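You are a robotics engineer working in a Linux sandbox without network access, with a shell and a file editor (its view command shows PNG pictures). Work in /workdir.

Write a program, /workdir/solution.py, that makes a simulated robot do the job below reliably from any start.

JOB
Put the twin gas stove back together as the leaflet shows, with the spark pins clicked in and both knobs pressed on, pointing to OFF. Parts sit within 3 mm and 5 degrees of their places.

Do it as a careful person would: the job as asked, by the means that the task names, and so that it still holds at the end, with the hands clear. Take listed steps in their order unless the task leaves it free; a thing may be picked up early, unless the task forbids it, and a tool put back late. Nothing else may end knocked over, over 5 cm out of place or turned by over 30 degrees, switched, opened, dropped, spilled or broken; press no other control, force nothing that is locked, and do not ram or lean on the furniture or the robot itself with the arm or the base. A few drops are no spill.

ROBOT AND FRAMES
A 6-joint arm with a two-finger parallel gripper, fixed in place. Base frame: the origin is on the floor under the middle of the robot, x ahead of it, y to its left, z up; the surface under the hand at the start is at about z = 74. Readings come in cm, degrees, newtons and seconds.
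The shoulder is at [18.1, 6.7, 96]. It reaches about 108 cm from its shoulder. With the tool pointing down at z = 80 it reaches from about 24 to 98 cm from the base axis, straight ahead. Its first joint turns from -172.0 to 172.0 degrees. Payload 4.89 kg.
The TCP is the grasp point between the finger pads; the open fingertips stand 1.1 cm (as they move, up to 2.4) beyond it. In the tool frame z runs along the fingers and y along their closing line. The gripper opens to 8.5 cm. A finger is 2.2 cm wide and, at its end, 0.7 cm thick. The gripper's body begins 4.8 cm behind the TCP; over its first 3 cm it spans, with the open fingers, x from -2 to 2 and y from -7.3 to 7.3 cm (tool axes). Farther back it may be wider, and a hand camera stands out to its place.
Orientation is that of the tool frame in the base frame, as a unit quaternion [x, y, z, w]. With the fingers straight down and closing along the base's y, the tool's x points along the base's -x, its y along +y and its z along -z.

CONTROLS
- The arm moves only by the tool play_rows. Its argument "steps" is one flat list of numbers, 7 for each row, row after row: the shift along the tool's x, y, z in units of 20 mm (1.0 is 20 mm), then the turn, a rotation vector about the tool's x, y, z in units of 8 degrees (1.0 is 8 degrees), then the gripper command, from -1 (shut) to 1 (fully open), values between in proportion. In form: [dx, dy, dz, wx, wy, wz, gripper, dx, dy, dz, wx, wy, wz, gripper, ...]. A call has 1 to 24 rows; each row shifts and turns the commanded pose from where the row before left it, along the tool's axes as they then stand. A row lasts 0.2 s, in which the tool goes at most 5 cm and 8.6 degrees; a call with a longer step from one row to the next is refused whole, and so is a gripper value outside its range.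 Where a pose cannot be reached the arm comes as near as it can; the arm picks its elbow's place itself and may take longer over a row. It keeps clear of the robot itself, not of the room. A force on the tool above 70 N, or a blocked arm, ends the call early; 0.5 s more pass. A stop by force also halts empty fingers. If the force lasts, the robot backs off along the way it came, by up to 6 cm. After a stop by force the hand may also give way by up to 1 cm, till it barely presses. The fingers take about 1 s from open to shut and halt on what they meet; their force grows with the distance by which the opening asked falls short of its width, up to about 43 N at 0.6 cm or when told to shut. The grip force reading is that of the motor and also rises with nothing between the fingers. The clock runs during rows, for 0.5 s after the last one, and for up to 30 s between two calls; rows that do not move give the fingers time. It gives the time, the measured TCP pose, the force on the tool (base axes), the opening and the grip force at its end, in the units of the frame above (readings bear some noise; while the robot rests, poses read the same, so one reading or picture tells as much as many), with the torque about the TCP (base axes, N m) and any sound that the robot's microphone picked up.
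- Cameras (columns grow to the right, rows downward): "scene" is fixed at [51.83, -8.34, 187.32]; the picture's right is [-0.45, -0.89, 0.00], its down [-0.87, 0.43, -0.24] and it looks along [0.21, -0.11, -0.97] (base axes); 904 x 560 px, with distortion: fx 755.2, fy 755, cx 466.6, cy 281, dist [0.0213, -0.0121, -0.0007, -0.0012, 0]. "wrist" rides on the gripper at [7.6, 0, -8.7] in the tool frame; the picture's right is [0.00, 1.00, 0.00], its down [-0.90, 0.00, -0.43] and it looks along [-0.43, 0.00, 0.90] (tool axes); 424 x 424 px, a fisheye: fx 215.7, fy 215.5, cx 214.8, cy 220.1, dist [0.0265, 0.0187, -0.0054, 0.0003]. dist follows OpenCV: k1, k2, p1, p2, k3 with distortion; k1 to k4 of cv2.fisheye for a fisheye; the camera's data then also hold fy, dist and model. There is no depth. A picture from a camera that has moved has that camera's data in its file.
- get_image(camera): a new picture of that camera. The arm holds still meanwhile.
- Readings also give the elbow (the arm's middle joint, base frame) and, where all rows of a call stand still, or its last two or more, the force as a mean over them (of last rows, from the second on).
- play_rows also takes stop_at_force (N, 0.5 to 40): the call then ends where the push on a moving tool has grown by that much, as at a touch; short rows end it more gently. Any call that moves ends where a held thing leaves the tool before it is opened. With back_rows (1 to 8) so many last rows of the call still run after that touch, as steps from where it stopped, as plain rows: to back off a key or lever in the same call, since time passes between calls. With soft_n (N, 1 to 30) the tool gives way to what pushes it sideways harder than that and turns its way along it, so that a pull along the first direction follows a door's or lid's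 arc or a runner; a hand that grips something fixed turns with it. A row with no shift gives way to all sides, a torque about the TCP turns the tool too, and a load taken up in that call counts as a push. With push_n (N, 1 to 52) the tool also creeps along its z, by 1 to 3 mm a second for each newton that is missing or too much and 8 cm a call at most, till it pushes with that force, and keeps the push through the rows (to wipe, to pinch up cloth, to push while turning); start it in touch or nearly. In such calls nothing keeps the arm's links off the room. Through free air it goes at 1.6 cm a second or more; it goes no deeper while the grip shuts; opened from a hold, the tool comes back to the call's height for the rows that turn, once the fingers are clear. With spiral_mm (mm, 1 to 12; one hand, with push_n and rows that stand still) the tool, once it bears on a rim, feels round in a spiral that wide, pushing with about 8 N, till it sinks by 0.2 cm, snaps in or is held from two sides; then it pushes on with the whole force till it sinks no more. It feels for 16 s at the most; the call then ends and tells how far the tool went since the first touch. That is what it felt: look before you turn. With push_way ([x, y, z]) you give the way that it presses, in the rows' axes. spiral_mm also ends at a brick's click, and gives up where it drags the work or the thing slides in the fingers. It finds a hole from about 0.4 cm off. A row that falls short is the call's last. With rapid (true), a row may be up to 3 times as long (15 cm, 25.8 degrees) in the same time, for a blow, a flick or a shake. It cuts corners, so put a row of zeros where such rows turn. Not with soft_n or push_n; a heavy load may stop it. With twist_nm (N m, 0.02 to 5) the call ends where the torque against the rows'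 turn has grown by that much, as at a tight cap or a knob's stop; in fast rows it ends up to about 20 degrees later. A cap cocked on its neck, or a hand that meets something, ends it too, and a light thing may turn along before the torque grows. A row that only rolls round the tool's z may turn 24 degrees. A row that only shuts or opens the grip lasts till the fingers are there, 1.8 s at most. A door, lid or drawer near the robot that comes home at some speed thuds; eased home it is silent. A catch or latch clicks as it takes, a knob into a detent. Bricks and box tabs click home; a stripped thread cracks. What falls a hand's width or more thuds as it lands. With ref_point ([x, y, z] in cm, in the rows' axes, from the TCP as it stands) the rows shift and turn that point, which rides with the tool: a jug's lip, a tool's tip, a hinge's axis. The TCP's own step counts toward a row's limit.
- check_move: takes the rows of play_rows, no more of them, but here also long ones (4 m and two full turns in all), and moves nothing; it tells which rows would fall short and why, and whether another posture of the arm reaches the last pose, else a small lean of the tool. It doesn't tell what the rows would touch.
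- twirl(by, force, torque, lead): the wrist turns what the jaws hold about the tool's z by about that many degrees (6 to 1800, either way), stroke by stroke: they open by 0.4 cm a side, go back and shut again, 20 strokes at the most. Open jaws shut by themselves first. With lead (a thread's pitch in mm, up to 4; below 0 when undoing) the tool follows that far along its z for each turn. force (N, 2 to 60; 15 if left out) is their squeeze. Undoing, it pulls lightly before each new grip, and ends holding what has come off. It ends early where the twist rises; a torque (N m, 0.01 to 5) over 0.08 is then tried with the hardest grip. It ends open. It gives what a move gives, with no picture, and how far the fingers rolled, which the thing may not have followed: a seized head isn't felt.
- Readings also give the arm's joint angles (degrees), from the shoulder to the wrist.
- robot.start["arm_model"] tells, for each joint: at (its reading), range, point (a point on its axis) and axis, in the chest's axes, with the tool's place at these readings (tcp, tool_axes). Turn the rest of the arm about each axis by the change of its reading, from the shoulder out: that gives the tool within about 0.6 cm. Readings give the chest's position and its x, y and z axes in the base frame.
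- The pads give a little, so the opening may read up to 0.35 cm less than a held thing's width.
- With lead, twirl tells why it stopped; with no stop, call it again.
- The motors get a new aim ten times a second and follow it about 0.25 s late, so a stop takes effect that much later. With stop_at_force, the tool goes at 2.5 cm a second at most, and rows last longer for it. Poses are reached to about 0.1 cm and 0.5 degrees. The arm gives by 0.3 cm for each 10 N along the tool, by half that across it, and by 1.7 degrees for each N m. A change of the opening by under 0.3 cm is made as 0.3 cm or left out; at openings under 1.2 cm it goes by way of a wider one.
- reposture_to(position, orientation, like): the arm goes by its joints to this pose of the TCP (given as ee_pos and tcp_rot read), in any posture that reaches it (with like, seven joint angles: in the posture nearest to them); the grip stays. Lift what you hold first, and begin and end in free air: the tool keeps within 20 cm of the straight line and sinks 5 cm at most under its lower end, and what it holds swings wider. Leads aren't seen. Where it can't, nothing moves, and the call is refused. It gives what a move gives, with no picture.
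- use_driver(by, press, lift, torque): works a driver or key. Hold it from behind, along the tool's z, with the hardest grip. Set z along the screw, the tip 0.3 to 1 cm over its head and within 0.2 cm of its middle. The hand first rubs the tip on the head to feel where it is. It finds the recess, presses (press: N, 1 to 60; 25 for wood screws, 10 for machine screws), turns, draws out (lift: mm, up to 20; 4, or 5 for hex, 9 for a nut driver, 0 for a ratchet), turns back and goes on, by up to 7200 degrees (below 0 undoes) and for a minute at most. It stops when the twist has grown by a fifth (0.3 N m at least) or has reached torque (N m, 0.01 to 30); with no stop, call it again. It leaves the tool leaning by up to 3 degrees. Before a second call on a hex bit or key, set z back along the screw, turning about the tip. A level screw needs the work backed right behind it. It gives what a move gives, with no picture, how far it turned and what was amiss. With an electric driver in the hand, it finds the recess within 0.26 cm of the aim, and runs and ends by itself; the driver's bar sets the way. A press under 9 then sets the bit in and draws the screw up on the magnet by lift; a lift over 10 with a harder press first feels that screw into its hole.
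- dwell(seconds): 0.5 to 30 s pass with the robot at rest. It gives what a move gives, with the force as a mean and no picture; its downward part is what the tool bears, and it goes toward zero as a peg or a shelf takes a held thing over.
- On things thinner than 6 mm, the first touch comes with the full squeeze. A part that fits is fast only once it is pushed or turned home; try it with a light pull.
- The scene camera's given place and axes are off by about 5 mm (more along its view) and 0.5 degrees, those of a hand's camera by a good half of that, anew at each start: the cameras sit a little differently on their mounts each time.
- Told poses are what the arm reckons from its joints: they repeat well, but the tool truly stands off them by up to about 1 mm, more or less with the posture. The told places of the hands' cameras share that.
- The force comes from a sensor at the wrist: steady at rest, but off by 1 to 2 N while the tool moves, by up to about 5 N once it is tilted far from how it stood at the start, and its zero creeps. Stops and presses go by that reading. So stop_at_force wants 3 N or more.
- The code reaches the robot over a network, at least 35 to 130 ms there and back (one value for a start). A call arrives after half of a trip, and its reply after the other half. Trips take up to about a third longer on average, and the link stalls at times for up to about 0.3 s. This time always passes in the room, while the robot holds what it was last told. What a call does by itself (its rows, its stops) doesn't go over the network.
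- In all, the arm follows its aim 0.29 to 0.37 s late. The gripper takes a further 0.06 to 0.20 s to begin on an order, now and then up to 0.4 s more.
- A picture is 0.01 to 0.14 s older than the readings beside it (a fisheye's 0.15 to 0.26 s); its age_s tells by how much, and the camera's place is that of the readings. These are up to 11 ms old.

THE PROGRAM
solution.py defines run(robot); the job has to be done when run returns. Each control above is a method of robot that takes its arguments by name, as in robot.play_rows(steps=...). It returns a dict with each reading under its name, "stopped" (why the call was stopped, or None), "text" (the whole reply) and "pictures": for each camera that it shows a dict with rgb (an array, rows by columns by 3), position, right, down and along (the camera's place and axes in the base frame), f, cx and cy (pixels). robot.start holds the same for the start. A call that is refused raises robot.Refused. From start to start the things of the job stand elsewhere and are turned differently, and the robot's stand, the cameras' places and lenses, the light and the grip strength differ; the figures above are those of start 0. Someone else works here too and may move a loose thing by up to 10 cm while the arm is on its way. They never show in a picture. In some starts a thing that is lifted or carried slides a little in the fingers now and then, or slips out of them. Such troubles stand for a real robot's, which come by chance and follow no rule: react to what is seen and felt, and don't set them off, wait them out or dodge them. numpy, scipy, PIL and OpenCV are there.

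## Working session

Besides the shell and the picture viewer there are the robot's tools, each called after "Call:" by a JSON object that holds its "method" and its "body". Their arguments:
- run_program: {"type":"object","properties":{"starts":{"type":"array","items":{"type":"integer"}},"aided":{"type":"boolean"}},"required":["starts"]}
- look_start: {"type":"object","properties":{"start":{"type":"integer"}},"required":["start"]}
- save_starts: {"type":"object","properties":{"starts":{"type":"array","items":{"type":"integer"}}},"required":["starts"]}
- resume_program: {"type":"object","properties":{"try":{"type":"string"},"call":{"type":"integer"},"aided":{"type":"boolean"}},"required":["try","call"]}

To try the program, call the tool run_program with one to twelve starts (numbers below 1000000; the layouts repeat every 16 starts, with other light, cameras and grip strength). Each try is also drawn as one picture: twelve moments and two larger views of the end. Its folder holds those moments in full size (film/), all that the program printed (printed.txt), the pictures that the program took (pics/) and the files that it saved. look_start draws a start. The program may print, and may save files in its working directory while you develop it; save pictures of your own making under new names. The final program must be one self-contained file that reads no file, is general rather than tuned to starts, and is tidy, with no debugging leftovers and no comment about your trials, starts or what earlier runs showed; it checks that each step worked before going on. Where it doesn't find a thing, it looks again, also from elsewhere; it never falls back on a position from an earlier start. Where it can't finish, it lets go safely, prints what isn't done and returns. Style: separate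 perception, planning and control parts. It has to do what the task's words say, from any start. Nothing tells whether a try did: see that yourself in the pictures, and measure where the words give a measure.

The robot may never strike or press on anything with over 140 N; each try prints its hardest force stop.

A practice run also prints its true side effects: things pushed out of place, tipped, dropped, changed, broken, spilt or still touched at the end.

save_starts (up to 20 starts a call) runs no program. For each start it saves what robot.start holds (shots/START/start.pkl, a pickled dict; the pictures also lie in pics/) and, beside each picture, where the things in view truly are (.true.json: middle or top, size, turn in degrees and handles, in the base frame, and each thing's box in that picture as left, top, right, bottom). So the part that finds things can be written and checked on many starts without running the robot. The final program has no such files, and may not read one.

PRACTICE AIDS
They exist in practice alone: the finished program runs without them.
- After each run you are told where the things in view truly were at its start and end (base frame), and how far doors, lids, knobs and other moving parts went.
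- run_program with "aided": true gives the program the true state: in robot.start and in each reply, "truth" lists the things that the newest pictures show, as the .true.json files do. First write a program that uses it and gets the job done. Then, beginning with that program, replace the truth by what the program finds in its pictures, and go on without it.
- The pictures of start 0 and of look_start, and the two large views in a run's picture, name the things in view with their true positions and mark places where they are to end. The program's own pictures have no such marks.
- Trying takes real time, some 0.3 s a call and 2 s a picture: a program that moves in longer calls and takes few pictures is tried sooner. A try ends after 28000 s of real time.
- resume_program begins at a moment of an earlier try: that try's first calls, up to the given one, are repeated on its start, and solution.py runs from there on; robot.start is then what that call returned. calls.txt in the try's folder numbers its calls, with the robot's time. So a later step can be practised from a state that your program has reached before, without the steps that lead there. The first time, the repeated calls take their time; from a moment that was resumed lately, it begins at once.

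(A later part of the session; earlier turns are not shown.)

```bash
cd /workdir; cat src/a_geometry.py src/b_models.py
```

```text
import collections
import copy
import functools
import itertools
import operator

import cv2
import numpy as np
from scipy.spatial import ConvexHull
from scipy.spatial.transform import Rotation

# ======================================================================================
# Geometry (cm and degrees throughout)
# ======================================================================================

X, Y, Z = np.eye(3)
first = operator.itemgetter(0)


def unit(v):
    v = np.asarray(v, float)
    return v / (np.linalg.norm(v, axis=-1, keepdims=True) + 1e-12)


def turn(axis, degrees):
    return Rotation.from_rotvec(unit(axis) * np.radians(degrees)).as_matrix()


def turn_between(a, b):
    """The shortest rotation that takes direction a to direction b."""
    return turn(np.cross(a, b), angle_between(a, b))


def angle_between(a, b):
    return float(np.degrees(np.arccos(np.clip(unit(a) @ unit(b), -1, 1))))


def angle_of(R):
    return float(np.degrees(np.arccos(np.clip((np.trace(R) - 1) / 2, -1, 1))))


def heading(v):
    return float(np.degrees(np.arctan2(v[1], v[0])))


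def wrap(degrees, period=360.0):
    return (degrees + period / 2) % period - period / 2


class Pose:
    """A rigid frame: pose(points) maps points out of it, and a @ b chains frames."""

    def __init__(self, p=(0, 0, 0), R=np.eye(3)):
        self.p, self.R = np.array(p, float), np.array(R, float)

    def __call__(self, points):
        return np.asarray(points, float) @ self.R.T + self.p

    def __matmul__(self, other):
        return Pose(self(other.p), self.R @ other.R)

    @property
    def inv(self):
        return Pose(-self.R.T @ self.p, self.R.T)

    @property
    def axis(self):
        return self.R[:, 2]

    @property
    def tilt(self):
        return angle_between(self.axis, Z)

    def shifted(self, shift):
        return Pose(self.p + shift, self.R)

    def nudged(self, twist):
        """This frame after a small shift and turn (radians) along its own axes."""
        return self @ Pose(twist[:3], Rotation.from_rotvec(twist[3:]).as_matrix())

    def twist_to(self, other):
        step = self.inv @ other
        return np.r_[step.p, Rotation.from_matrix(step.R).as_rotvec()]

    def towards(self, other, share):
        return self.nudged(self.twist_to(other) * share)


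# --------------------------------------------------------------------------------------
# Solids. Each lists samples of its edges as rows of
# (point, tangent, normal of one face, normal of the other face, length)
# and tells which sight lines it blocks and how far points are from it.
# --------------------------------------------------------------------------------------

def edge_rows(points, tangents, normals1, normals2, length):
    columns = np.broadcast_arrays(points, tangents, normals1, normals2)
    return np.hstack(list(columns) + [np.full((len(points), 1), length)])


class Lathe:
    """A body of revolution; its (radius, height) outline runs counter-clockwise."""

    def __init__(self, outline, at=(0, 0), pitch=0.25):
        self.at = np.array([at[0], at[1], 0.0])
        self.a = np.array(outline, float)
        self.b = np.roll(self.a, -1, axis=0)
        self.normal = unit((self.b - self.a)[:, ::-1] * [1, -1])
        rows = []
        for i, (a, b) in enumerate(zip(self.a, self.b)):
            if a[0] > 0:
                rows.append(self._circle(a, self.normal[i - 1], self.normal[i], pitch))
            if min(a[0], b[0]) > 0 and abs(self.normal[i, 0]) > 0.3:
                rows += self._flanks(a, b, self.normal[i], pitch)
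        self.edges = np.vstack(rows)

    @staticmethod
    def _spun(rz, angles):
        return np.c_[rz[0] * np.cos(angles), rz[0] * np.sin(angles), np.full(len(angles), rz[1])]

    def _circle(self, rz, normal1, normal2, pitch):
        count = 4 * max(3, round(np.pi / 2 * round(rz[0], 1) / pitch))
        t = np.arange(count) * 2 * np.pi / count
        return edge_rows(self._spun(rz, t) + self.at, self._spun((1, 0), t + np.pi / 2),
                         self._spun(normal1, t), self._spun(normal2, t), 2 * np.pi * rz[0] / count)

    def _flanks(self, a, b, normal, pitch, facets=48):
        t, half = np.arange(facets) * 2 * np.pi / facets, np.pi / facets
        length = np.linalg.norm(b - a)
        count = int(round(length, 1) / pitch)
        return [edge_rows(self._spun(a + (b - a) * (k + 0.5) / count, t) + self.at, self._spun(unit(b - a), t),
                          self._spun(normal, t - half), self._spun(normal, t + half), length / count)
                for k in range(count)]

    def blocks(self, points, eye):
        """Which sight lines cut one of the cones that the outline's pieces sweep."""
        (x, y, z), (dx, dy, dz) = (points - self.at).T, (eye - points).T
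        (nr, nz), (ar, az), (sr, sz) = (columns.T[..., None] for columns in (self.normal, self.a, self.b - self.a))
        k0, k1 = nr * ar + nz * (az - z), -nz * dz
        qa = nr ** 2 * (dx * dx + dy * dy) - k1 ** 2
        qb = nr ** 2 * (dx * x + dy * y) - k0 * k1
        qc = nr ** 2 * (x * x + y * y) - k0 ** 2
        with np.errstate(all="ignore"):
            root = np.where(np.abs(nr) < 1e-6, 0, np.sqrt(qb ** 2 - qa * qc))
            t = np.array([root - qb, -root - qb]) / qa
            off_r, off_z = np.sqrt((x + t * dx) ** 2 + (y + t * dy) ** 2) - ar, z + t * dz - az
            along = (off_r * sr + off_z * sz) / (sr ** 2 + sz ** 2)
            return ((t > 0) & (t < 1) & (along >= 0) & (along <= 1) & (np.abs(off_r * nr + off_z * nz) < 1e-3)).any((0, 1))

    def distance(self, points):
        """How far the points lie outside the body; negative inside."""
        q = points - self.at
        off = np.stack([np.hypot(q[:, 0], q[:, 1]), q[:, 2]], -1)[:, None] - self.a
        span = self.b - self.a
        share = (off * span).sum(-1) / (span ** 2).sum(-1)
        gaps = np.linalg.norm(off - share.clip(0, 1)[..., None] * span, axis=-1)
        level = off[..., 1] / np.where(span[:, 1] == 0, 1e-9, span[:, 1])
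        crossings = ((level >= 0) & (level < 1) & (off[..., 0] < level * span[:, 0])).sum(1)
        return gaps[:, (self.a[:, 0] > 0) | (self.b[:, 0] > 0)].min(1) * np.where(crossings % 2, -1, 1)


class Block:
    """A convex body given by its corners."""

    def __init__(self, corners, pitch=0.25):
        self.corners = np.array(corners, float)
        planes = ConvexHull(self.corners).equations
        self.planes = planes[np.unique(planes.round(4) + 0.0, axis=0, return_index=True)[1]]
        on_face = np.abs(self.corners @ self.planes[:, :3].T + self.planes[:, 3]) < 1e-3
        rows = []
        for i, j in itertools.combinations(range(len(self.corners)), 2):
            faces = self.planes[on_face[i] & on_face[j], :3]
            span = self.corners[j] - self.corners[i]
            count = int(round(np.linalg.norm(span), 1) / pitch)
            if len(faces) == 2 and count:
                points = self.corners[i] + np.outer((np.arange(count) + 0.5) / count, span)
                rows.append(edge_rows(points, unit(span), faces[0], faces[1], np.linalg.norm(span) / count))
        self.edges = np.vstack(rows)

    def blocks(self, points, eye):
        height = points @ self.planes[:, :3].T + self.planes[:, 3]
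        rate = (eye - points) @ self.planes[:, :3].T + 1e-12
        t = -height / rate
        return np.where(rate < 0, t, 0).max(1).clip(0) < np.where(rate > 0, t, 1).min(1).clip(None, 1)

    def distance(self, points):
        return (points @ self.planes[:, :3].T + self.planes[:, 3]).max(1)


def box_corners(xs, ys, zs):
    return np.array(list(itertools.product(xs, ys, zs)), float)


def prism_corners(half_width, outline):
    """Corners of a (y, z) outline drawn out along x."""
    return np.array([(x, y, z) for x in (-half_width, half_width) for y, z in outline])


def rod(radius, bottom, top, at=(0, 0), pitch=0.25):
    return Lathe([(0, bottom), (radius, bottom), (radius, top), (0, top)], at, pitch)


def tube(inner, outer, bottom, top, at=(0, 0), pitch=0.25):
    return Lathe([(inner, bottom), (outer, bottom), (outer, top), (inner, top)], at, pitch)


def ball_round(points):
    """Centre and radius of a ball that holds the points."""
    centre = (points.min(0) + points.max(0)) / 2
    return centre, np.linalg.norm(points - centre, axis=1).max()


class Shape:
    """Solids in one frame. The `hidden` ones take up room but give no edges."""

    def __init__(self, solids, material=None, hidden=(), creases=True):
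        self.solids, self.material = list(solids) + list(hidden), material
        self.edges = np.vstack([solid.edges for solid in solids])
        self.crease = creases & ((self.edges[:, 6:9] * self.edges[:, 9:12]).sum(1) < np.cos(np.radians(35)))
        self.points = np.vstack([solid.edges[:, :3] for solid in self.solids])
        self.centre, self.radius = ball_round(self.points)
        self.centres, self.radii = map(np.array, zip(*(ball_round(solid.edges[:, :3]) for solid in self.solids)))

    def blocks(self, points, eye):
        """Which of the sight lines from the eye to the points pass through the shape."""
        sight, to_centres = points - eye, self.centres - eye
        lengths, along = np.einsum("ij,ij->i", sight, sight), to_centres @ sight.T
        share = (along / lengths).clip(0, 1)
        misses = (to_centres ** 2).sum(1)[:, None] - share * (2 * along - share * lengths)
        near, hit = misses < (1.02 * self.radii[:, None]) ** 2, np.zeros(len(points), bool)
        for k in np.flatnonzero(near.any(1)):
            hit[near[k]] |= self.solids[k].blocks(points[near[k]], eye)
        return hit

    def distance(self, points, enough=np.inf):
        """How far the points lie outside the shape; what exceeds `enough` is not told exactly."""
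        distances = np.linalg.norm(points - self.centres[:, None], axis=2) - self.radii[:, None]
        near = distances < enough
        for k in np.flatnonzero(near.any(1)):
            distances[k, near[k]] = self.solids[k].distance(points[near[k]])
        return distances.min(0)

    def seen_from(self, eye):
        """Indices of the edge samples in sight, and which of them lie on the body's outline."""
        sight = eye - self.edges[:, :3]
        front1 = (sight * self.edges[:, 6:9]).sum(1) > 0
        front2 = (sight * self.edges[:, 9:12]).sum(1) > 0
        rim = front1 != front2
        index = np.flatnonzero(rim | (front1 & self.crease))
        e = self.edges[index]
        index = index[~self.blocks(e[:, :3] + 0.03 * unit(e[:, 6:9] + e[:, 9:12]), eye)]
        return index, rim[index]


# ======================================================================================
# Models of the stove, its parts and the gripper
# The stove's frame has x to its right, y to its back and z up from the board under it.
# A part's frame has its origin in the middle of its foot.
# ======================================================================================

TABLE_LEVEL = 74.0                  # a first guess; the pictures refine it
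BOARD_THICKNESS = 1.1
BOARD_AT = Pose((0, -6, 0))         # the board in the stove's frame, also a first guess
PLATE = 5.8                         # height of the stove's top plate
SIDES = {"left": -1, "right": 1}


def burner_at(side):
    return 10.5 * side, 2.0


def socket_at(side):
    return 10.5 * side, 5.71


def spindle_at(side):
    return 3.78 * side, -8.11


def studs_at(side):
    return burner_at(side) + 4.8 * np.array([(-1, -1), (-1, 1), (1, -1), (1, 1)])


def stove_edges():
    solids = [Block(box_corners((-19.96, 19.96), (-10.46, 10.46), (1.38, 5.47)), 0.5)]
    for side, bore in ((-1, 1.17), (1, 0.96)):
        solids += [rod(4.55, PLATE, 6.06, burner_at(side), 0.35), tube(bore, 1.5, 6.06, 7.24, burner_at(side)),
                   rod(0.79, PLATE, 6.05, spindle_at(side)), rod(0.26, 6.05, 6.92, spindle_at(side))]
        solids += [rod(0.31, PLATE, 5.86, at) for at in studs_at(side)]
    return Shape(solids, hidden=[rod(0.68, PLATE, 7.2, socket_at(side)) for side in SIDES.values()])


def stove_bulk():
    solids = [Block(box_corners((-20, 20), (-10.5, 10.5), (0, PLATE)), 1), Block(box_corners((20, 21.2), (4, 9), (2, 5)))]
    for side in SIDES.values():
        solids += [rod(4.55, PLATE, 6.08, burner_at(side)), rod(1.5, PLATE, 7.24, burner_at(side)),
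                   rod(0.68, PLATE, 7.2, socket_at(side)), rod(0.3, PLATE, 7.2, spindle_at(side))]
        solids += [rod(0.3, PLATE, 6.55, at) for at in studs_at(side)]
    return Shape(solids)


STOVE = stove_edges()
STOVE_BULK = stove_bulk()
PIN_BLOCK = Block(box_corners((-4.2, 4.2), (-12.4, -9.6), (0, 1.35)))
PIN_HOLES = [(-2.2, -11.0, 0), (2.2, -11.0, 0)]
BOARD = Shape([Block(box_corners((-43.88, 43.88), (-16.85, 16.85), (-0.06, -0.04)), 0.8), PIN_BLOCK])
BOARD_BULK = Shape([Block(box_corners((-44, 44), (-17, 17), (-BOARD_THICKNESS, 0)), 1), PIN_BLOCK])
TABLE_BULK = Shape([Block(box_corners((-200, 200), (-200, 200), (-100, -BOARD_THICKNESS)), 100)])
PARTS_ROOM = Shape([Block(box_corners((-58, 58), (-30, 30), (-1, 6.2)), 10)])
LEAFLET_ROOM = Shape([Block(prism_corners(42, [(13, -1), (60, -1), (60, 26), (19, 26)]) + [17, 0, 0], 10)])


class Pinch:
    """A way to hold a part: the pads close along `across` on both sides of `centre`."""

    def __init__(self, centre, across, width, reach, cost=0.0):
        self.centre, self.across, self.width = np.array(centre, float), unit(across), width
        self.reach = reach          # how far the fingertips should go past the centre
        self.cost = cost            # how much less firm it is than the part's best pinch

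    def round_about(self, angles):
        return [Pinch(R @ self.centre, R @ self.across, self.width, self.reach, self.cost)
                for R in (turn(Z, angle) for angle in angles)]


class Kind:
    """A kind of part. It looks the same after a turn by `period` degrees; 0 is for round ones."""

    def __init__(self, name, shape, pinches, period=0, push=0, slants=(28, 44), topples=(90, 180), rights_from=72, seated=None):
        self.name, self.shape, self.pinches, self.period = name, shape, pinches, period
        self.seated = seated or shape   # the edges that can be relied on in its seat
        self.push = push                # newtons that click it home, or 0 where it only lies in its seat
        self.slants = slants            # its tilts where it lies down a step
        self.topples = topples          # its tilts where it has fallen over on level ground
        self.rights_from = rights_from  # the greatest tilt from which it falls upright by itself
        self.width = np.hypot(*shape.points[:, :2].T).max()


def spark_pin():
    shape = Shape([rod(0.38, 0, 3.1), rod(0.11, 3.1, 3.8)], "ceramic")
    pinches = Pinch((0, 0, 2.5), X, 0.8, 0.72).round_about(range(0, 180, 15)) + [Pinch((0, 0, 1.9), Z, 3.8, 0.3, 7)]
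    return Kind("spark pin", shape, pinches, push=28, slants=(), topples=(90,), rights_from=0)


def drip_dish():
    outline = [(4.57, 0), (5.85, 0), (6.05, 1.1), (6.3, 1.1), (6.3, 1.28), (5.8, 1.28), (5.79, 0.23), (4.57, 0.23)]
    pinches = Pinch((5.97, 0, 0.95), turn(Y, 6) @ X, 0.62, 0.42).round_about(range(0, 360, 15))
    return Kind("drip dish", Shape([Lathe(outline, pitch=0.4)], "steel"), pinches, slants=(9, 20), topples=(180,))


def burner_cup(size, radius, spigot):
    outline = [(0, 0), (spigot, 0), (spigot, 0.8), (1.5, 0.8), (radius, 1.65), (radius, 2.83),
               (radius - 0.4, 2.89), (radius - 0.46, 2), (0, 2)]
    shape = Shape([Lathe(outline), rod(0.64, 2, 2.02)], "steel")
    pinches = Pinch((0, 0, 2.25), X, 2 * radius, 0.8).round_about(range(0, 180, 15))
    return Kind(size + " burner cup", shape, pinches, topples=(heading((radius - spigot, 1.65)), 90, 180))


def flame_ring(size, radius, bore):
    outline = [(bore, 0), (radius - 0.7, 0), (radius - 0.6, 0.45), (radius - 0.15, 0.45), (radius - 0.05, 1.65), (bore, 1.72)]
    pinches = Pinch((0, 0, 1.1), X, 2 * radius, 0.42).round_about(range(0, 180, 15))
    return Kind(size + " flame ring", Shape([Lathe(outline)], "brass"), pinches)


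def burner_top(size, radius, spigot):
    outline = [(0, 0), (spigot - 0.15, 0), (spigot, 0.6), (radius, 0.6), (radius, 1.25), (0.6 * radius, 1.5), (0, 1.57)]
    pinches = Pinch((0, 0, 0.97), X, 2 * radius, 0.34).round_about(range(0, 180, 15))
    return Kind(size + " burner top", Shape([Lathe(outline)], "black"), pinches, seated=Shape([Lathe(outline)], "black", creases=False))


def stove_knob():
    shape = Shape([rod(1.78, 0, 0.43), Block(box_corners((-0.57, 0.57), (-1.61, 1.61), (0.43, 2.1)))], "black")
    pinches = [Pinch((0, 0, 1.4), X, 1.25, 0.75), Pinch((0, 0, 1.4), Y, 3.25, 0.75, 2.5), Pinch((0, 0, 0.25), Y, 3.56, 1.2, 5)]
    return Kind("stove knob", shape, pinches, period=360, push=48, topples=(96, 126, 180), rights_from=45)


def pan_support():
    solids = [tube(7.27, 7.76, 0, 0.58, pitch=0.4)]
    for R in (turn(Z, a) for a in range(45, 360, 90)):
        solids += [Block(box_corners((3.49, 7.92), (-0.2, 0.2), (4.96, 6.12)) @ R.T, 0.35),
                   Block(box_corners((7.41, 7.92), (-0.2, 0.2), (0.58, 4.96)) @ R.T, 0.35)]
    pinches = [pinch for radius, cost in ((4.8, 0), (6.5, 0.35), (7.4, 0.9))
               for pinch in Pinch((radius, 0, 5.55), Y, 0.52, 1.3, cost).round_about(range(45, 360, 90))]
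    return Kind("pan support", Shape(solids, "black", creases=False), pinches, period=90, slants=(8, 20), topples=(), rights_from=0)


PIN, DISH, KNOB, SUPPORT = spark_pin(), drip_dish(), stove_knob(), pan_support()
CUPS = {-1: burner_cup("large", 2.9, 0.98), 1: burner_cup("small", 2.2, 0.75)}
RINGS = {-1: flame_ring("large", 2.9, 1.82), 1: flame_ring("small", 2.2, 1.11)}
TOPS = {-1: burner_top("large", 2.67, 1.65), 1: burner_top("small", 1.98, 0.98)}
PIN_REVERSED = Pose((0, 0, 3.1), turn(X, 180))                          # its body in the same place, end for end
POINTER = np.array([(0, y, 2.2) for y in np.linspace(0.45, 1.2, 6)])    # the white line on a knob


class Step:
    """One line of the leaflet: a part of this kind goes to `seat`, a pose in the stove's frame.

    The steps of one `pile` put their parts on or over one another.
    """

    def __init__(self, kind, side_name, at, height, pile):
        self.kind, self.seat, self.pile = kind, Pose((*at, height)), (side_name, pile)
        self.name = f"{kind.name} on the {side_name}"


def leaflet_steps():
    rows = [(PIN, socket_at, 6.3, "pin"), (DISH, burner_at, PLATE, "round the burner"), (CUPS, burner_at, 6.42, "burner"),
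            (RINGS, burner_at, 8.72, "burner"), (TOPS, burner_at, 9.84, "burner"), (KNOB, spindle_at, 6.1, "knob"),
            (SUPPORT, burner_at, PLATE, "round the burner")]
    return [Step(kinds[side] if isinstance(kinds, dict) else kinds, name, at(side), height, pile)
            for kinds, at, height, pile in rows for name, side in SIDES.items()]


FULL_OPENING = 8.5


def linkage(opening):
    """How far a finger's link points sideways and forwards."""
    sideways = 3.76 - (FULL_OPENING - opening) / 2
    return sideways, np.sqrt(5.715 ** 2 - sideways ** 2)


def fingertip(opening):
    """How far the fingertips stand beyond the TCP."""
    return 1.1 + 0.945 * (linkage(opening)[1] - linkage(FULL_OPENING)[1])


def way_down(tool):
    """The steepest direction in which the pads can slide past a part."""
    across = tool.R[:, 1]
    return unit(across * across[2] - Z)


def gripper_pieces(opening):
    """Corners of the gripper's convex pieces in the tool's frame."""
    tip, y = fingertip(opening), opening / 2
    swing = np.arctan2(*linkage(opening)) - np.arctan2(*linkage(FULL_OPENING)) + 0.12
    knee_y, knee_z = 3.06 + 3.2 * np.cos(swing), -8.35 - 3.2 * np.sin(swing)
    finger = [prism_corners(1.1, [(y, tip), (y + 0.68, tip), (y + 0.68, tip - 3.8), (y, tip - 3.8)]),
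              prism_corners(0.8, [(y + 0.6, tip - 0.3), (y + 1.25, tip - 1), (y + 1.4, tip - 3.8), (y + 0.6, tip - 3.8)]),
              prism_corners(1.95, [(y + 0.2, tip - 4.2), (y + 1.3, tip - 4.1), (2.2, -8), (0.6, -7.7)]),
              prism_corners(1.4, [(y + 0.3, tip - 3.6), (y + 1.5, tip - 3.6), (y + 3.3, tip - 5),
                                  (knee_y + 0.9, knee_z), (knee_y, knee_z - 0.8), (2, -9), (y + 0.3, tip - 5)])]
    palm = np.vstack([prism_corners(3.6, [(-2.2, -6.4), (2.2, -6.4)]), prism_corners(3.8, [(-3.8, -8.6), (3.8, -8.6)])])
    return [palm] + [piece * (1, side, 1) for piece in finger for side in (-1, 1)]
```

```bash
cd /workdir; cat src/c_camera.py src/d_search.py
```

```text
# ======================================================================================
# Perception: pictures, and fitting shapes to their edges
# ======================================================================================

EDGE_SLOPE = 0.04       # change of log brightness per pixel at which an edge counts half


def camera_pose(picture):
    axes = np.array([picture["right"], picture["down"], picture["along"]]).T
    return Pose(picture["position"], Rotation.from_matrix(axes).as_matrix())


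class View:
    """One picture. Its camera sits at `hand @ mount`; a fixed camera has the base as its hand."""

    def __init__(self, picture, hand, mount, opening=None):
        self.hand, self.mount, self.opening = hand, mount, opening
        self.focal = np.array([picture["f"], picture.get("fy", picture["f"])])
        self.centre = np.array([picture["cx"], picture["cy"]])
        self.dist = np.r_[picture.get("dist", []), np.zeros(5)]
        self.fisheye = picture.get("model") == "fisheye"
        rgb = cv2.GaussianBlur(picture["rgb"].astype(np.float32), (0, 0), 0.6)
        red, green, blue = np.moveaxis(np.log(rgb + 20), 2, 0)
        chroma = cv2.GaussianBlur(np.dstack([red - green, green - blue]), (0, 0), 0.6)
        self.tones = np.dstack([(red + 2 * green + blue) / 4, chroma])
        self.clear = self._clear_pixels()
        self.brightness = np.median(self.tones[self.clear > 0, 0])

    @property
    def camera(self):
        return self.hand @ self.mount

    def project(self, q):
        """Pixels of points given in the camera's frame."""
        k = self.dist
        if self.fisheye:
            r = np.hypot(q[..., 0], q[..., 1]) + 1e-9
            t = np.arctan2(r, q[..., 2])
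            t2 = np.minimum(t * t, 2.0)
            xy = q[..., :2] * (t * (1 + t2 * (k[0] + t2 * (k[1] + t2 * (k[2] + t2 * k[3])))) / r)[..., None]
        else:
            a, b = np.moveaxis(q[..., :2] / np.maximum(q[..., 2:], 1e-3), -1, 0)
            r2 = np.minimum(a * a + b * b, 2.0)
            s = 1 + r2 * (k[0] + r2 * (k[1] + r2 * k[4]))
            xy = np.stack([a * s + 2 * k[2] * a * b + k[3] * (r2 + 2 * a * a),
                           b * s + k[2] * (r2 + 2 * b * b) + 2 * k[3] * a * b], -1)
        return xy * self.focal + self.centre

    def pixels(self, points):
        return self.project(self.camera.inv(points))

    def shows(self, pixels):
        return sample(self.clear, pixels) == 255

    def _clear_pixels(self):
        """Mask of the pixels that show the room rather than the lens's rim or the gripper."""
        height, width = self.tones.shape[:2]
        clear = np.zeros((height, width), np.uint8)
        clear[2:-2, 2:-2] = 255
        if self.fisheye:
            rows, columns = np.mgrid[:height, :width]
            clear[np.hypot(columns - self.centre[0], rows - self.centre[1]) > 1.09 * self.focal[0]] = 0
        if self.opening is not None:
            for corners in gripper_pieces(self.opening):
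                hull = cv2.convexHull(self.project(self.mount.inv(corners)).round().astype(np.int32))
                cv2.fillConvexPoly(clear, hull, 0)
        return cv2.erode(clear, np.ones((7, 7), np.uint8))


def sample(image, pixels):
    """The image at a list or a grid of pixels."""
    if not len(pixels):
        return np.zeros(pixels.shape[:-1] + image.shape[2:], image.dtype)
    if pixels.ndim == 2:
        return sample(image, pixels[:, None])[:, 0]
    return cv2.remap(image, pixels.astype(np.float32), None, cv2.INTER_LINEAR)


class Body:
    """A shape at a pose in the base frame."""

    def __init__(self, shape, pose):
        self.shape, self.pose = shape, pose

    @property
    def centre(self):
        return self.pose(self.shape.centre)

    def at(self, pose):
        moved = copy.copy(self)
        moved.pose = pose
        return moved

    def hides(self, points, eye):
        """Which of the points the body hides from the eye."""
        to_body = self.pose.inv
        return self.shape.blocks(to_body(points), to_body(eye))


class Trace:
    """The edges of a body as one view should show them, and the picture's edges near them."""

    def __init__(self, body, view, blockers=(), reach=2):
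        self.view, self.camera = view, view.camera
        index, rim = body.shape.seen_from(body.pose.inv(self.camera.p))
        edges, to_camera = body.shape.edges[index], self.camera.inv @ body.pose
        q = to_camera(edges[:, :3])
        pixel = view.project(q)
        keep = view.shows(pixel) & (q[:, 2] > 1)
        for other in blockers:
            if other is not body:
                keep[keep] = ~other.hides(body.pose(edges[keep, :3]), self.camera.p)
        self.in_sight = keep.sum() / max(len(keep), 1)
        edges, self.rim, self.q, self.pixel = edges[keep], rim[keep], q[keep], pixel[keep]
        jacobian = np.stack([view.project(self.q + 1e-4 * e) - self.pixel for e in np.eye(3)], -1) / 1e-4
        along = np.einsum("nij,nj->ni", jacobian, edges[:, 3:6] @ to_camera.R.T)
        outward = np.einsum("nij,nj->ni", jacobian, (edges[:, 6:9] + edges[:, 9:12]) @ to_camera.R.T)
        self.normal = unit(along[:, ::-1] * [1, -1])
        self.normal *= np.where((self.normal * outward).sum(1) < 0, -1, 1)[:, None]
        self.pull = np.einsum("ni,nij->nj", self.normal, jacobian)
        self.weight = np.minimum(np.linalg.norm(along, axis=1) * edges[:, 12] / 3, 1.5)
        self._find_edges(reach, dark_inside=body.shape.material == "black")

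    def _find_edges(self, reach, dark_inside):
        """Note the offsets and strengths of the edges within `reach` pixels across each sample."""
        steps = np.arange(-reach - 1, reach + 1.1, 0.5)
        across = self.pixel[:, None] + steps[:, None] * self.normal[:, None]
        side = self.normal[:, None, ::-1] * [1, -1]
        profile = sum(sample(self.view.tones, across + k * side) for k in (-1, 0, 1)) / 3
        slope = profile[:, 2:] - profile[:, :-2]
        size = np.linalg.norm(slope, axis=2)
        before, here, after = size[:, :-2], size[:, 1:-1], size[:, 2:]
        peak = (here > before) & (here >= after) & self.view.shows(across[:, 2:-2])
        self.offsets = steps[2:-2] + 0.25 * (before - after) / np.minimum(before - 2 * here + after, -1e-9) * peak
        self.strengths = peak * here ** 2 / (here ** 2 + EDGE_SLOPE ** 2)
        self.strengths *= np.sqrt(here / (size.max(1, keepdims=True) + 1e-9))
        if dark_inside:
            self.strengths *= np.where((slope[:, 1:-1, 0] < 0) & self.rim[:, None], 0.2, 1)

    def match(self, moved, sigma):
        """Where the samples should go, and how much each counts, once they have moved by `moved`."""
        odds = self.strengths * np.exp(-0.5 * ((self.offsets - moved[:, None]) / sigma) ** 2)
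        total = odds.sum(1)
        return (odds * self.offsets).sum(1) / (total + 1e-9), self.weight * total / (total + 0.25)

    def support(self):
        """Per sample, from 0 to 1: how well an edge of the picture lies on it."""
        return (self.strengths * np.exp(-0.5 * (self.offsets / 0.9) ** 2)).max(1)

    def tones_beside(self, offset):
        """The tones this many pixels outside the body's outline; brightness counts from the picture's median."""
        return sample(self.view.tones, (self.pixel + offset * self.normal)[self.rim]) - (self.view.brightness, 0, 0)

    def by_twist(self, frame):
        """Pixels that each sample moves across its edge per twist of the body along with this frame."""
        to_camera = self.camera.inv @ frame
        pull = self.pull @ to_camera.R
        return np.hstack([pull, np.cross(to_camera.inv(self.q), pull)])


def agreement(traces):
    """From 0 to 1: how much of the traced edges the views show where they should be."""
    return sum(t.support() @ t.weight for t in traces) / (sum(t.weight.sum() for t in traces) + 2)


def slack(x, y, z, about_x, about_y, about_z):
    """How far a fit may be expected to shift and turn a body."""
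    return np.maximum(np.r_[x, y, z, np.radians([about_x, about_y, about_z])], 1e-5)


def fit(loose, views, sigmas, blockers=(), mount=None):
    """Move bodies till their edges lie on those in the views; `sigmas` are the rounds' catching ranges in pixels.

    `loose` lists (body, frame, slack in that frame). A given camera mount is corrected along with them.
    """
    stiffness = np.concatenate([room for _, _, room in loose] + [slack(0.5, 0.5, 0.7, 0.7, 0.7, 0.7)]) ** -2
    gone = np.zeros(len(stiffness))
    for sigma in sigmas:
        rows = []
        for (k, (body, frame, _)), view in itertools.product(enumerate(loose), views):
            trace = Trace(body, view, blockers, int(2.5 * sigma + 1))
            jacobian = np.zeros((len(trace.pixel), len(gone)))
            jacobian[:, 6 * k:6 * k + 6] = trace.by_twist(frame.nudged(gone[6 * k:6 * k + 6]))
            if view.mount is mount:
                jacobian[:, -6:] = -trace.by_twist(trace.camera)
            rows.append((trace, jacobian))
        step = np.zeros(len(gone))
        for _ in range(4):
            normal, target = np.diag(stiffness), -stiffness * gone
            for trace, jacobian in rows:
                offsets, weights = trace.match(jacobian @ step, sigma)
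                weighted = jacobian.T * weights / max(sigma, 1)
                normal, target = normal + weighted @ jacobian, target + weighted @ offsets
            step = np.linalg.solve(normal, target)
        for k, (body, frame, _) in enumerate(loose):
            now = frame.nudged(gone[6 * k:6 * k + 6])
            body.pose = now.nudged(step[6 * k:6 * k + 6]) @ now.inv @ body.pose
        if mount is not None:
            better = mount.nudged(step[-6:])
            mount.p, mount.R = better.p, better.R
        gone += step


# ======================================================================================
# Perception: searching for things
# ======================================================================================


class EdgeStack:
    """The edges that views agree on, as doubled-angle directions on level planes over an area of a frame."""

    def __init__(self, views, frame, low, high, cell, blur=0.0):
        self.low, self.cell = np.array(low, float), np.array(cell, float)
        xs, ys, zs = (np.arange(a, b + c / 2, c) for a, b, c in zip(low, high, cell))
        self.votes = np.zeros((len(xs), len(ys), len(zs)), np.complex64)
        counts = np.full(self.votes.shape, 0.3, np.float32)
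        for view in views:
            to_camera = view.camera.inv @ frame
            eye = to_camera.inv.p
            reach = 1.3 * (eye[2] - zs[0])
            window = np.ix_(np.abs(xs - eye[0]) < reach, np.abs(ys - eye[1]) < reach)
            if min(window[0].size, window[1].size) < 8:
                continue
            plane = np.stack(np.broadcast_arrays(xs[window[0]], ys[window[1]], 0), -1)
            for k, z in enumerate(zs):
                votes, weights = self._plane_votes(view, to_camera(plane + z * Z).astype(np.float32), plane + z * Z - eye, blur)
                self.votes[window + (k,)] += votes * weights
                counts[window + (k,)] += weights
        self.votes /= counts

    def _plane_votes(self, view, q, sight, blur):
        pixels = view.project(q)
        tones = sample(view.tones, pixels)
        slope = cv2.Sobel(tones, -1, 0, 1, scale=1 / 8) + 1j * cv2.Sobel(tones, -1, 1, 0, scale=1 / 8)
        votes = (slope ** 2).sum(2) / ((np.abs(slope) ** 2).sum(2) + (1.2 * EDGE_SLOPE) ** 2)
        if blur:
            votes = cv2.GaussianBlur(votes.real, (0, 0), blur / self.cell[0]) \
                + 1j * cv2.GaussianBlur(votes.imag, (0, 0), blur / self.cell[0])
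        return votes, view.shows(pixels) * unit(sight)[..., 2] ** 4

    def score(self, bodies, positions, most=120):
        """How well the bodies' edges, as seen from above, agree with the stack when shifted to each position."""
        rows = []
        for body in bodies:
            edges = body.shape.edges[body.shape.seen_from(body.pose.inv(body.centre + 60 * Z))[0]]
            tangents = edges[:, 3:6] @ body.pose.R.T
            rows.append(np.c_[body.pose(edges[:, :3]), tangents[:, :2] * np.sqrt(edges[:, 12:])])
        rows = np.vstack(rows)
        rows = rows[np.linspace(0, len(rows) - 1, min(most, len(rows))).astype(int)]
        wanted = (-(rows[:, 3] - 1j * rows[:, 4]) ** 2).astype(np.complex64)
        cells = ((positions - self.low) / self.cell).round().astype(int)
        offsets = (rows[:, :3] / self.cell).round().astype(int)
        inside = ((cells + offsets.min(0) >= 0) & (cells + offsets.max(0) < self.votes.shape)).all(1)
        strides = np.array(self.votes.strides) // self.votes.itemsize
        starts, flat = cells[inside] @ strides, self.votes.ravel()
        scores = np.zeros(len(positions))
        scores[inside] = sum((flat[starts + offset] * want).real for offset, want in zip(offsets @ strides, wanted))
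        return scores / np.abs(wanted).sum()


def grid(xs, ys, step, z=0.0):
    return np.array(list(itertools.product(np.arange(*xs, step), np.arange(*ys, step), [z])))


def peaks(scored, apart, count):
    """The best of (score, pose) pairs that lie apart from one another."""
    chosen = []
    for score, pose in sorted(scored, key=lambda pair: -pair[0]):
        if len(chosen) < count and all(apart(pose, other) for _, other in chosen):
            chosen.append((score, pose))
    return chosen


def guess_stove(views):
    """Likely poses of the stove with their scores, the best first."""
    level = Pose((0, 0, TABLE_LEVEL + BOARD_THICKNESS))
    stack = EdgeStack(views, level, (-40, -130, 0), (160, 130, PLATE), (0.3, 0.3, PLATE), blur=0.5)
    places, scored = grid((20, 105), (-75, 75), 1.0), []
    for yaw in range(0, 360, 3):
        turned = Pose(R=turn(Z, yaw))
        scores = stack.score([Body(STOVE, turned)], places, 110) + stack.score([Body(BOARD, turned @ BOARD_AT)], places, 70)
        scored += [(scores[i], level @ turned.shifted(places[i])) for i in np.argsort(scores)[-3:]]
    return peaks(scored, lambda a, b: np.linalg.norm(a.p - b.p) > 4 or angle_of(a.R.T @ b.R) > 15, 4)
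```

```bash
cd /workdir; cat src/e_scene.py
```

```text
# ======================================================================================
# Perception: the stove and its parts
# ======================================================================================

SEEN = 0.54             # likeness from which a search counts a part as seen
STILL_THERE = 0.4       # likeness below which a part is not where it was thought to be
SEAT_PLAY = 0.28, 4.5   # how far, and by how many degrees, a part may be off its seat
TOPPLED = 60            # tilt from which a part counts as fallen over
CELL = 0.25


class Part(Body):
    """A part of the stove. `step` is the line of the leaflet that it fulfils, once it does."""

    def __init__(self, kind, pose, step=None):
        super().__init__(kind.shape, pose)
        self.kind, self.step = kind, step
        self.faint = False          # whether it was once taken for gone while it lay where it does

    def clashes(self, other):
        """Whether both are readings of one and the same thing."""
        near = np.linalg.norm(self.centre - other.centre) < max(min(self.kind.width, other.kind.width), 1.0)
        return near and (self.kind is other.kind or other.step is None)

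    def lies_like(self, other, within):
        return self.kind is other.kind and np.linalg.norm(self.centre - other.centre) < within

    def covers(self, other):
        rise = self.centre - other.centre
        return 0 < rise[2] < 4 and np.hypot(*rise[:2]) < other.kind.width < 1.25 * self.kind.width

    def sits_in(self, seat):
        twisted = abs(wrap(heading(seat.R.T @ self.pose.R[:, 0]), self.kind.period)) if self.kind.period else 0
        return (np.linalg.norm(self.centre - seat(self.shape.centre)) < SEAT_PLAY[0]
                and max(angle_between(self.pose.axis, seat.axis), twisted) < SEAT_PLAY[1])


def best_views(body, views, blockers, count=5):
    """The views that show most of the body."""
    points = body.pose(body.shape.points[::len(body.shape.points) // 16])

    def worth(view):
        q = view.camera.inv(points)
        shown = view.shows(view.project(q))
        for other in blockers:
            shown[shown] = ~other.hides(points[shown], view.camera.p)
        return (shown * q[:, 2] / (q ** 2).sum(1)).mean()
    return sorted(views, key=worth, reverse=True)[:count]


def likeness(part, views, blockers):
    """From 0 to 1: how well the views show this part at its pose, by edges and by colour."""
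    traces = [Trace(part, view, blockers) for view in views]
    inside, outside = (np.vstack([trace.tones_beside(offset) for trace in traces]) for offset in (-2, 2.5))
    if not len(inside):
        return 0.0
    brightness, material = np.median(inside[:, 0]), part.shape.material
    dark = brightness < -0.7 or (material == "black" and np.median(outside[:, 0] - inside[:, 0]) > 0.25)
    yellow = np.median(inside[:, 1:].sum(1)) > 0.42
    fitting = yellow if material == "brass" else not yellow and dark == (material == "black")
    return agreement(traces) * (1 if fitting else 0.7)


def shown_well(body, view, blockers):
    """Whether the view should show most of the body, from near by."""
    return (np.linalg.norm(view.camera.p - body.centre) < 30 and unit(view.camera.inv(body.centre))[2] > 0.7
            and Trace(body, view, blockers).in_sight > 0.6)


def best_reading(part, starts, pivot, room, views, blockers, sunk=lambda guess: 0):
    """Fit a part from each of several poses, with this slack about a frame of its own. Tells the best likeness and pose.

    A reading counts for less the deeper it has `sunk` into what bears the part.
    """
    readings = []
    for guess in map(part.at, starts):
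        fit([(guess, guess.pose @ pivot, room)], views, (2.5, 1.7, 1.1, 0.8), blockers)
        readings.append((likeness(guess, views, blockers) - 0.4 * max(sunk(guess) - 0.15, 0), guess.pose))
    return max(readings, key=first)


def reread(part, pivot, rooms, views, blockers, sunk=lambda guess: 0):
    """Fit a part anew with ever more slack; a freer reading counts only where it is clearly the better one."""
    best = -1, None
    for room in rooms:
        wide = np.diag(room)[room > slack(0.25, 0.25, 0.25, 4.5, 4.5, 4.5)]
        starts = [(part.pose @ pivot).nudged(twist) @ pivot.inv for twist in [np.zeros(6), *wide, *-wide]]
        reading = best_reading(part, starts, pivot, room, views, blockers, sunk)
        if reading[0] > best[0] + 0.05:
            best = reading
    return best


def read_hold(kind, grasp, view):
    """The tool's pose in the frame of the part that it holds, allowing for slides between the pads."""
    part, rock = Part(kind, view.hand @ grasp.hold.inv), 3 * (kind is DISH)
    pivot = Pose(grasp.pinch.centre, part.pose.R.T @ turn_between(view.hand.axis, way_down(view.hand)) @ view.hand.R)
    rooms = slack(0.04, 0.03, 0.04, 0.5, 0.5, 0.5), slack(0.04, 0.03, 0.45, rock, 0.5, 0.5), slack(0.5, 0.03, 0.45, rock, 8, 1)
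    score, pose = reread(part, pivot, rooms, [view], [])
    DEBUG("hold", kind, score, grasp, pose.inv @ view.hand, view)
    slid = np.linalg.norm(pose(part.shape.centre) - part.centre) > 0.2 or angle_between(pose.axis, part.pose.axis) > 3
    return pose.inv @ view.hand if slid and score > STILL_THERE else grasp.hold


def pointer_lead(knob, views):
    """How much more clearly the white line shows where the knob's pose has it than on the other end."""
    lead = 0.0
    for view, end in itertools.product(views, (-1, 1)):
        if (view.camera.p - knob.centre) @ knob.pose.axis > 5:
            pixels = np.array([view.pixels(knob.pose(POINTER * (1, end, 1) + x * X)) for x in (-0.35, -0.1, 0, 0.1, 0.35)])
            bright = sample(view.tones, pixels)[..., 0].mean(1)
            if view.shows(pixels).all():
                lead += end * max(bright[1:4].max() - max(bright[0], bright[4]), 0)
    return lead


def mere_line(pin, views, blockers):
    """What speaks for a lying pin being only a stretch of some longer edge."""
    onwards = [pin.at(pin.pose.shifted(way * 3.5 * pin.pose.axis)) for way in (-1, 1)]
    return max(0, *(likeness(stretch, views, blockers) - 0.25 for stretch in onwards))


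def heights_under(points, bodies):
    """The height of the bodies' uppermost surface at each point's place."""
    low, eye = points.copy(), points.mean(0) + 1e4 * Z
    low[:, 2] = TABLE_LEVEL - 2
    for step in 16 / 2 ** np.arange(1, 10):
        low[:, 2] += step * np.any([body.hides(low + step * Z, eye) for body in bodies], axis=0)
    return low[:, 2]


class Terrain:
    """What parts can lie on: a map of heights over an area of a level frame."""

    def __init__(self, bodies, frame, low, high):
        self.low = np.array(low[:2], float)
        self.places = grid((low[0], high[0]), (low[1], high[1]), CELL)
        heights = heights_under(frame(self.places), bodies) - frame.p[2]
        self.heights = heights.reshape(len(np.unique(self.places[:, 0])), -1).astype(np.float32)

    def downhill(self, blur):
        smooth = cv2.GaussianBlur(self.heights, (0, 0), blur / CELL)
        return -np.stack(np.gradient(smooth, CELL), -1).reshape(-1, 2)

    def rest(self, shape, R, places):
        """The places, each at the height where the turned shape comes to touch."""
        points = shape.points @ R.T
        points = points[points[:, 2] < points[:, 2].min() + 2]
        cells = ((places[:, :2] - self.low) / CELL).round().astype(int)
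        heights = np.full(len(places), -np.inf)
        for point in points[::len(points) // 40 + 1]:
            at = np.ravel_multi_index((cells + (point[:2] / CELL).round().astype(int)).T, self.heights.shape, mode="clip")
            heights = np.maximum(heights, self.heights.ravel()[at] - point[2])
        return np.c_[places[:, :2], heights]

    def lies(self, kind, tumbled):
        """Pairs of a turn and the places where a part may lie so: upright, down a step, or fallen over."""
        yaws = range(0, min(kind.period, 180), 8 if kind.width > 4 else 30) or [0]
        downhill = self.downhill(kind.width / 2)
        least = np.maximum(0.94 * np.linalg.norm(downhill, axis=1), 0.25 / kind.width)
        tilts = [(np.eye(3), self.places)]
        for way in (turn(Z, angle)[:, 0] for angle in range(0, 360, 30)):
            sloping = self.places[downhill @ way[:2] > least]
            tilts += [(turn(np.cross(Z, way), tilt), sloping) for tilt in kind.slants]
            tilts += [(turn(np.cross(Z, way), tilt), self.places) for tilt in kind.topples
                      if tumbled and (tilt < 180 or way[0] == 1)]
        return [(tilt @ turn(Z, yaw), places) for tilt, places in tilts for yaw in yaws if len(places)]

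    def guesses(self, kind, tumbled, stack, stack_before):
        """The poses at which a part best agrees with a stack of edges, but not with an earlier one if given."""
        scored = []
        for R, places in self.lies(kind, tumbled):
            places, bodies = self.rest(kind.shape, R, places), [Body(kind.shape, Pose(R=R))]
            scores = stack.score(bodies, places, 60)
            if stack_before:
                scores -= stack_before.score(bodies, places, 60).clip(0)
            scored += [(scores[i], Pose(places[i], R)) for i in np.argsort(scores)[-100:]]
        return [pose for _, pose in peaks(scored, lambda a, b: np.linalg.norm(a.p - b.p) > 1.2
                                          or angle_between(a.axis, b.axis) > 20, 12)]


class Scene:
    """What is known of the workplace."""

    def __init__(self, stove_pose):
        self.stove, self.board = Body(STOVE, stove_pose), Body(BOARD, stove_pose @ BOARD_AT)
        self.parts, self.forgotten = [], []
        self.hunches = []           # what the last search could not quite make out
        self.first_views, self.first_parts, self.accounted_for = [], [], set()

    def bodies(self, but=None):
        """All that hides things or bears them."""
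        return [Body(STOVE_BULK, self.stove.pose), Body(BOARD_BULK, self.board.pose), Body(TABLE_BULK, self.board.pose)] \
            + [part for part in self.parts if part is not but]

    def blockers(self, but):
        """What may hide a part."""
        return [self.stove, self.board] + [other for other in self.parts
                                           if other is not but and np.linalg.norm(other.centre - but.centre) < 18]

    def obstacles(self, but=None):
        return self.bodies(but) + [Body(LEAFLET_ROOM, self.stove.pose)]

    def loose(self, kind):
        return [part for part in self.parts if part.kind is kind and part.step is None]

    def seat(self, step):
        self.parts.append(Part(step.kind, self.stove.pose @ step.seat, step))

    def forget(self, parts):
        self.parts = [part for part in self.parts if part not in parts]
        self.forgotten += parts

    def fit_stove(self, views, sigmas, mount=None):
        """Correct the stove's and the board's poses. Tells how well the stove agrees with the views."""
        fit([(body, body.pose, slack(1.5, 1.5, 1, 0, 0, 3)) for body in (self.stove, self.board)],
            views, sigmas, [self.stove] + self.parts, mount)
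        return agreement([Trace(self.stove, view, self.parts) for view in views])

    def sunk(self, part):
        """How deep the part would lie in the table, the board or the stove's body."""
        solids = (TABLE_BULK, self.board), (BOARD_BULK.solids[0], self.board), (STOVE_BULK.solids[0], self.stove)
        return max(0, *(-solid.distance((body.pose.inv @ part.pose)(part.shape.points)).min() for solid, body in solids))

    def in_pin_hole(self, part):
        upright_pin = part.kind is PIN and part.pose.tilt < 12
        return upright_pin and np.linalg.norm(self.board.pose(PIN_HOLES) - part.pose.p, axis=1).min() < 0.7

    def at_rest(self, part, views):
        """The best reading of the part as lying on level ground, at the nearest tilt that it can keep there."""
        tilt = min((0, *part.kind.topples), key=lambda tilt: abs(tilt - part.pose.tilt))
        if abs(tilt - part.pose.tilt) > 12:
            return 0, None
        pivot = Pose(part.shape.centre)
        pose = Pose(part.centre, turn(np.cross(Z, part.pose.axis), tilt - part.pose.tilt) @ part.pose.R) @ pivot.inv
        points = pose(part.shape.points)
        feet = points[points[:, 2] < points[:, 2].min() + 0.05]
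        ground = self.board.pose.p[2] if self.in_pin_hole(part) else heights_under(feet, self.bodies(but=part)).max()
        pose = pose.shifted((ground - feet[:, 2].min()) * Z)
        room = slack(0.4, 0.4, 0.03, 0, 0, 12 * bool(part.kind.period or tilt % 180))
        return best_reading(part, [pose], pivot @ Pose(R=pose.R.T), room, views, self.blockers(but=part))

    def settle(self, part, views):
        """Fit a roughly placed loose part to the views. Tells its likeness."""
        blockers = self.blockers(but=part)
        views, pivot = best_views(part, views, blockers), Pose(part.shape.centre)
        room, rock = slack(0.5, 0.5, 0.5, 10, 10, 12 * bool(part.kind.period)), min(0.2, 0.5 / part.kind.width)
        twists = [np.zeros(6)] + [size * np.eye(6)[k] for k, size in ((2, 0.4), (3, rock), (3, -rock), (4, rock), (4, -rock))]

        def reading(starts):
            return best_reading(part, starts, pivot, room, views, blockers, self.sunk)

        if self.in_pin_hole(part):
            score, part.pose = self.at_rest(part, views)
            return score + 0.05
        score, part.pose = reading([part.pose])
        level_score, level_pose = self.at_rest(part, views) if score > 0.35 else (0, None)
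        if score > 0.35 and level_score < max(score - 0.08, SEEN + 0.05):
            for _ in range(2):
                lifted = part.pose.shifted(self.sunk(part) * Z)
                score, part.pose = reading([(lifted @ pivot).nudged(twist) @ pivot.inv for twist in twists])
        if level_score > max(score - 0.08, 0):
            score, part.pose = level_score, level_pose
        if part.kind is KNOB and pointer_lead(part, views) < 0:
            part.pose = part.pose @ Pose(R=turn(Z, 180))
        if part.kind is PIN and part.pose.tilt > TOPPLED and score > 0.35:
            score, part.pose = max((score, part.pose), self.at_rest(part.at(part.pose @ PIN_REVERSED), views), key=first)
            score -= mere_line(part, views, blockers)
        if not part.kind.period:
            part.pose = Pose(part.pose.p, turn(Z, heading(np.cross(Z, part.pose.axis))) @ turn(X, part.pose.tilt))
        glimpsed = sum(Trace(part, view, blockers).in_sight for view in views)
        return score * min(0.5 + glimpsed / 4, 1) - 0.03 * (part.pose.tilt > 12)

    def follow(self, part, view):
        """Correct a loose part's place by a close view. Tells whether it is still there."""
        rooms = [slack(size, size, 0, 0, 0, 10 * size * bool(part.kind.period)) for size in (0.12, 0.4)]
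        score, pose = reread(part, Pose(R=part.pose.R.T), rooms, [view], self.blockers(part))
        DEBUG("review", part, score, pose, view)
        if score > STILL_THERE and np.linalg.norm(view.hand.p - part.centre) < 13:
            part.pose = pose
        return score > STILL_THERE or part.faint

    def review(self, view):
        """Forget the loose parts that a new view shows to be gone, and return them."""
        gone = [part for part in self.parts
                if part.step is None and shown_well(part, view, self.blockers(part)) and not self.follow(part, view)]
        self.forget(gone)
        return gone

    def shows_seated(self, step, views, strictly=True):
        """Whether the views show the part of this step in its seat; `strictly`, also no better beside it."""
        seat = self.stove.pose @ step.seat
        part, spin = Part(step.kind, seat), bool(step.kind.period)
        part.shape, points = step.kind.seated, step.kind.seated.points
        blockers = [body for body in self.blockers(part) if getattr(body, "step", None) is not step]
        rooms = [slack(0.06, 0.06, 0.03, 0.3, 0.3, spin)] + [slack(0.4, 0.4, 0.3, 6, 6, 6 * spin)] * strictly
        score, part.pose = reread(part, Pose(part.shape.centre), rooms, best_views(part, views, blockers), blockers,
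                                  sunk=lambda guess: (seat(points) - guess.pose(points))[:, 2].max())
        DEBUG("seated", part, score, seat, views)
        return score > STILL_THERE and part.sits_in(seat) and (part.kind is not KNOB or pointer_lead(part, views) > 0)

    def uppermost(self):
        """The seated parts that have nothing on them."""
        return [part for part in {part.step.pile: part for part in self.parts if part.step}.values()
                if not any(other.step is None and other.covers(part) for other in self.parts)]

    def survey(self, kinds, views):
        """The first search of the workplace. Later ones go by what has changed since."""
        self.search(kinds, views)
        self.first_views, self.first_parts = views, [part.at(part.pose) for part in self.parts]
        self.accounted_for = {kind for kind in kinds if len(self.loose(kind)) == kinds.count(kind)}

    def novelty(self, part):
        """What a sighting gains, or loses, by how little the first survey showed of it."""
        if part.kind not in self.accounted_for or any(part.lies_like(old, 1.0) for old in self.first_parts):
            return 0
        blockers = [self.stove, self.board]
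        traces = [Trace(part, view, blockers) for view in best_views(part, self.first_views, blockers)]
        return min(0.3 - agreement(traces), 0.1, 0.05 * (sum(trace.in_sight for trace in traces) - 2))

    def search(self, kinds, views, low=(-58, -30), high=(58, 30), tumbled=False):
        """Look for one part of each listed kind in an area of the board's frame. Returns those found."""
        frame, sightings = self.board.pose, []
        terrain = Terrain(self.bodies(), frame, low, high)
        extent = frame, (*low, -1.6), (*high, terrain.heights.max() + 6.6 if tumbled else 6.8), (CELL, CELL, 0.4)
        stack = EdgeStack(views, *extent)
        for kind in dict.fromkeys(kinds):
            easily_mistaken = kind is PIN and kind in self.accounted_for
            guesses = terrain.guesses(kind, tumbled, stack, easily_mistaken and EdgeStack(self.first_views, *extent))
            guesses += [Pose(hole) for hole in PIN_HOLES if kind is PIN]
            guesses += [frame.inv @ old.pose for old in self.forgotten if old.kind is kind][-3:]
            for part in (Part(kind, frame @ pose) for pose in guesses):
                if not any(score > SEEN + 0.12 and part.clashes(other) and angle_between(part.pose.axis, other.pose.axis) < 45
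                           for score, other in sightings):
                    sightings.append((self.settle(part, views) + self.novelty(part), part))
        return self._take_in(kinds, sightings)

    def _take_in(self, kinds, sightings):
        """Keep the best of the (likeness, part) sightings. A place counts for less each time that it has come to nothing."""
        wanted, found, rated, self.hunches = list(kinds), [], [], []
        for score, part in sightings:
            letdowns = sum(part.lies_like(old, 0.4) for old in self.forgotten)
            part.faint = letdowns > 0
            rated.append((score - 0.02 * max(letdowns - 1, 0), part))
        for score, part in sorted(rated, key=first, reverse=True):
            DEBUG("sight", part, score)
            if part.kind in wanted and not any(part.clashes(other) for other in self.parts + self.hunches):
                if score > SEEN:
                    wanted.remove(part.kind)
                    found.append(part)
                    self.parts.append(part)
                elif score > STILL_THERE:
                    self.hunches.append(part)
        return found


def DEBUG(*args):
    pass
```

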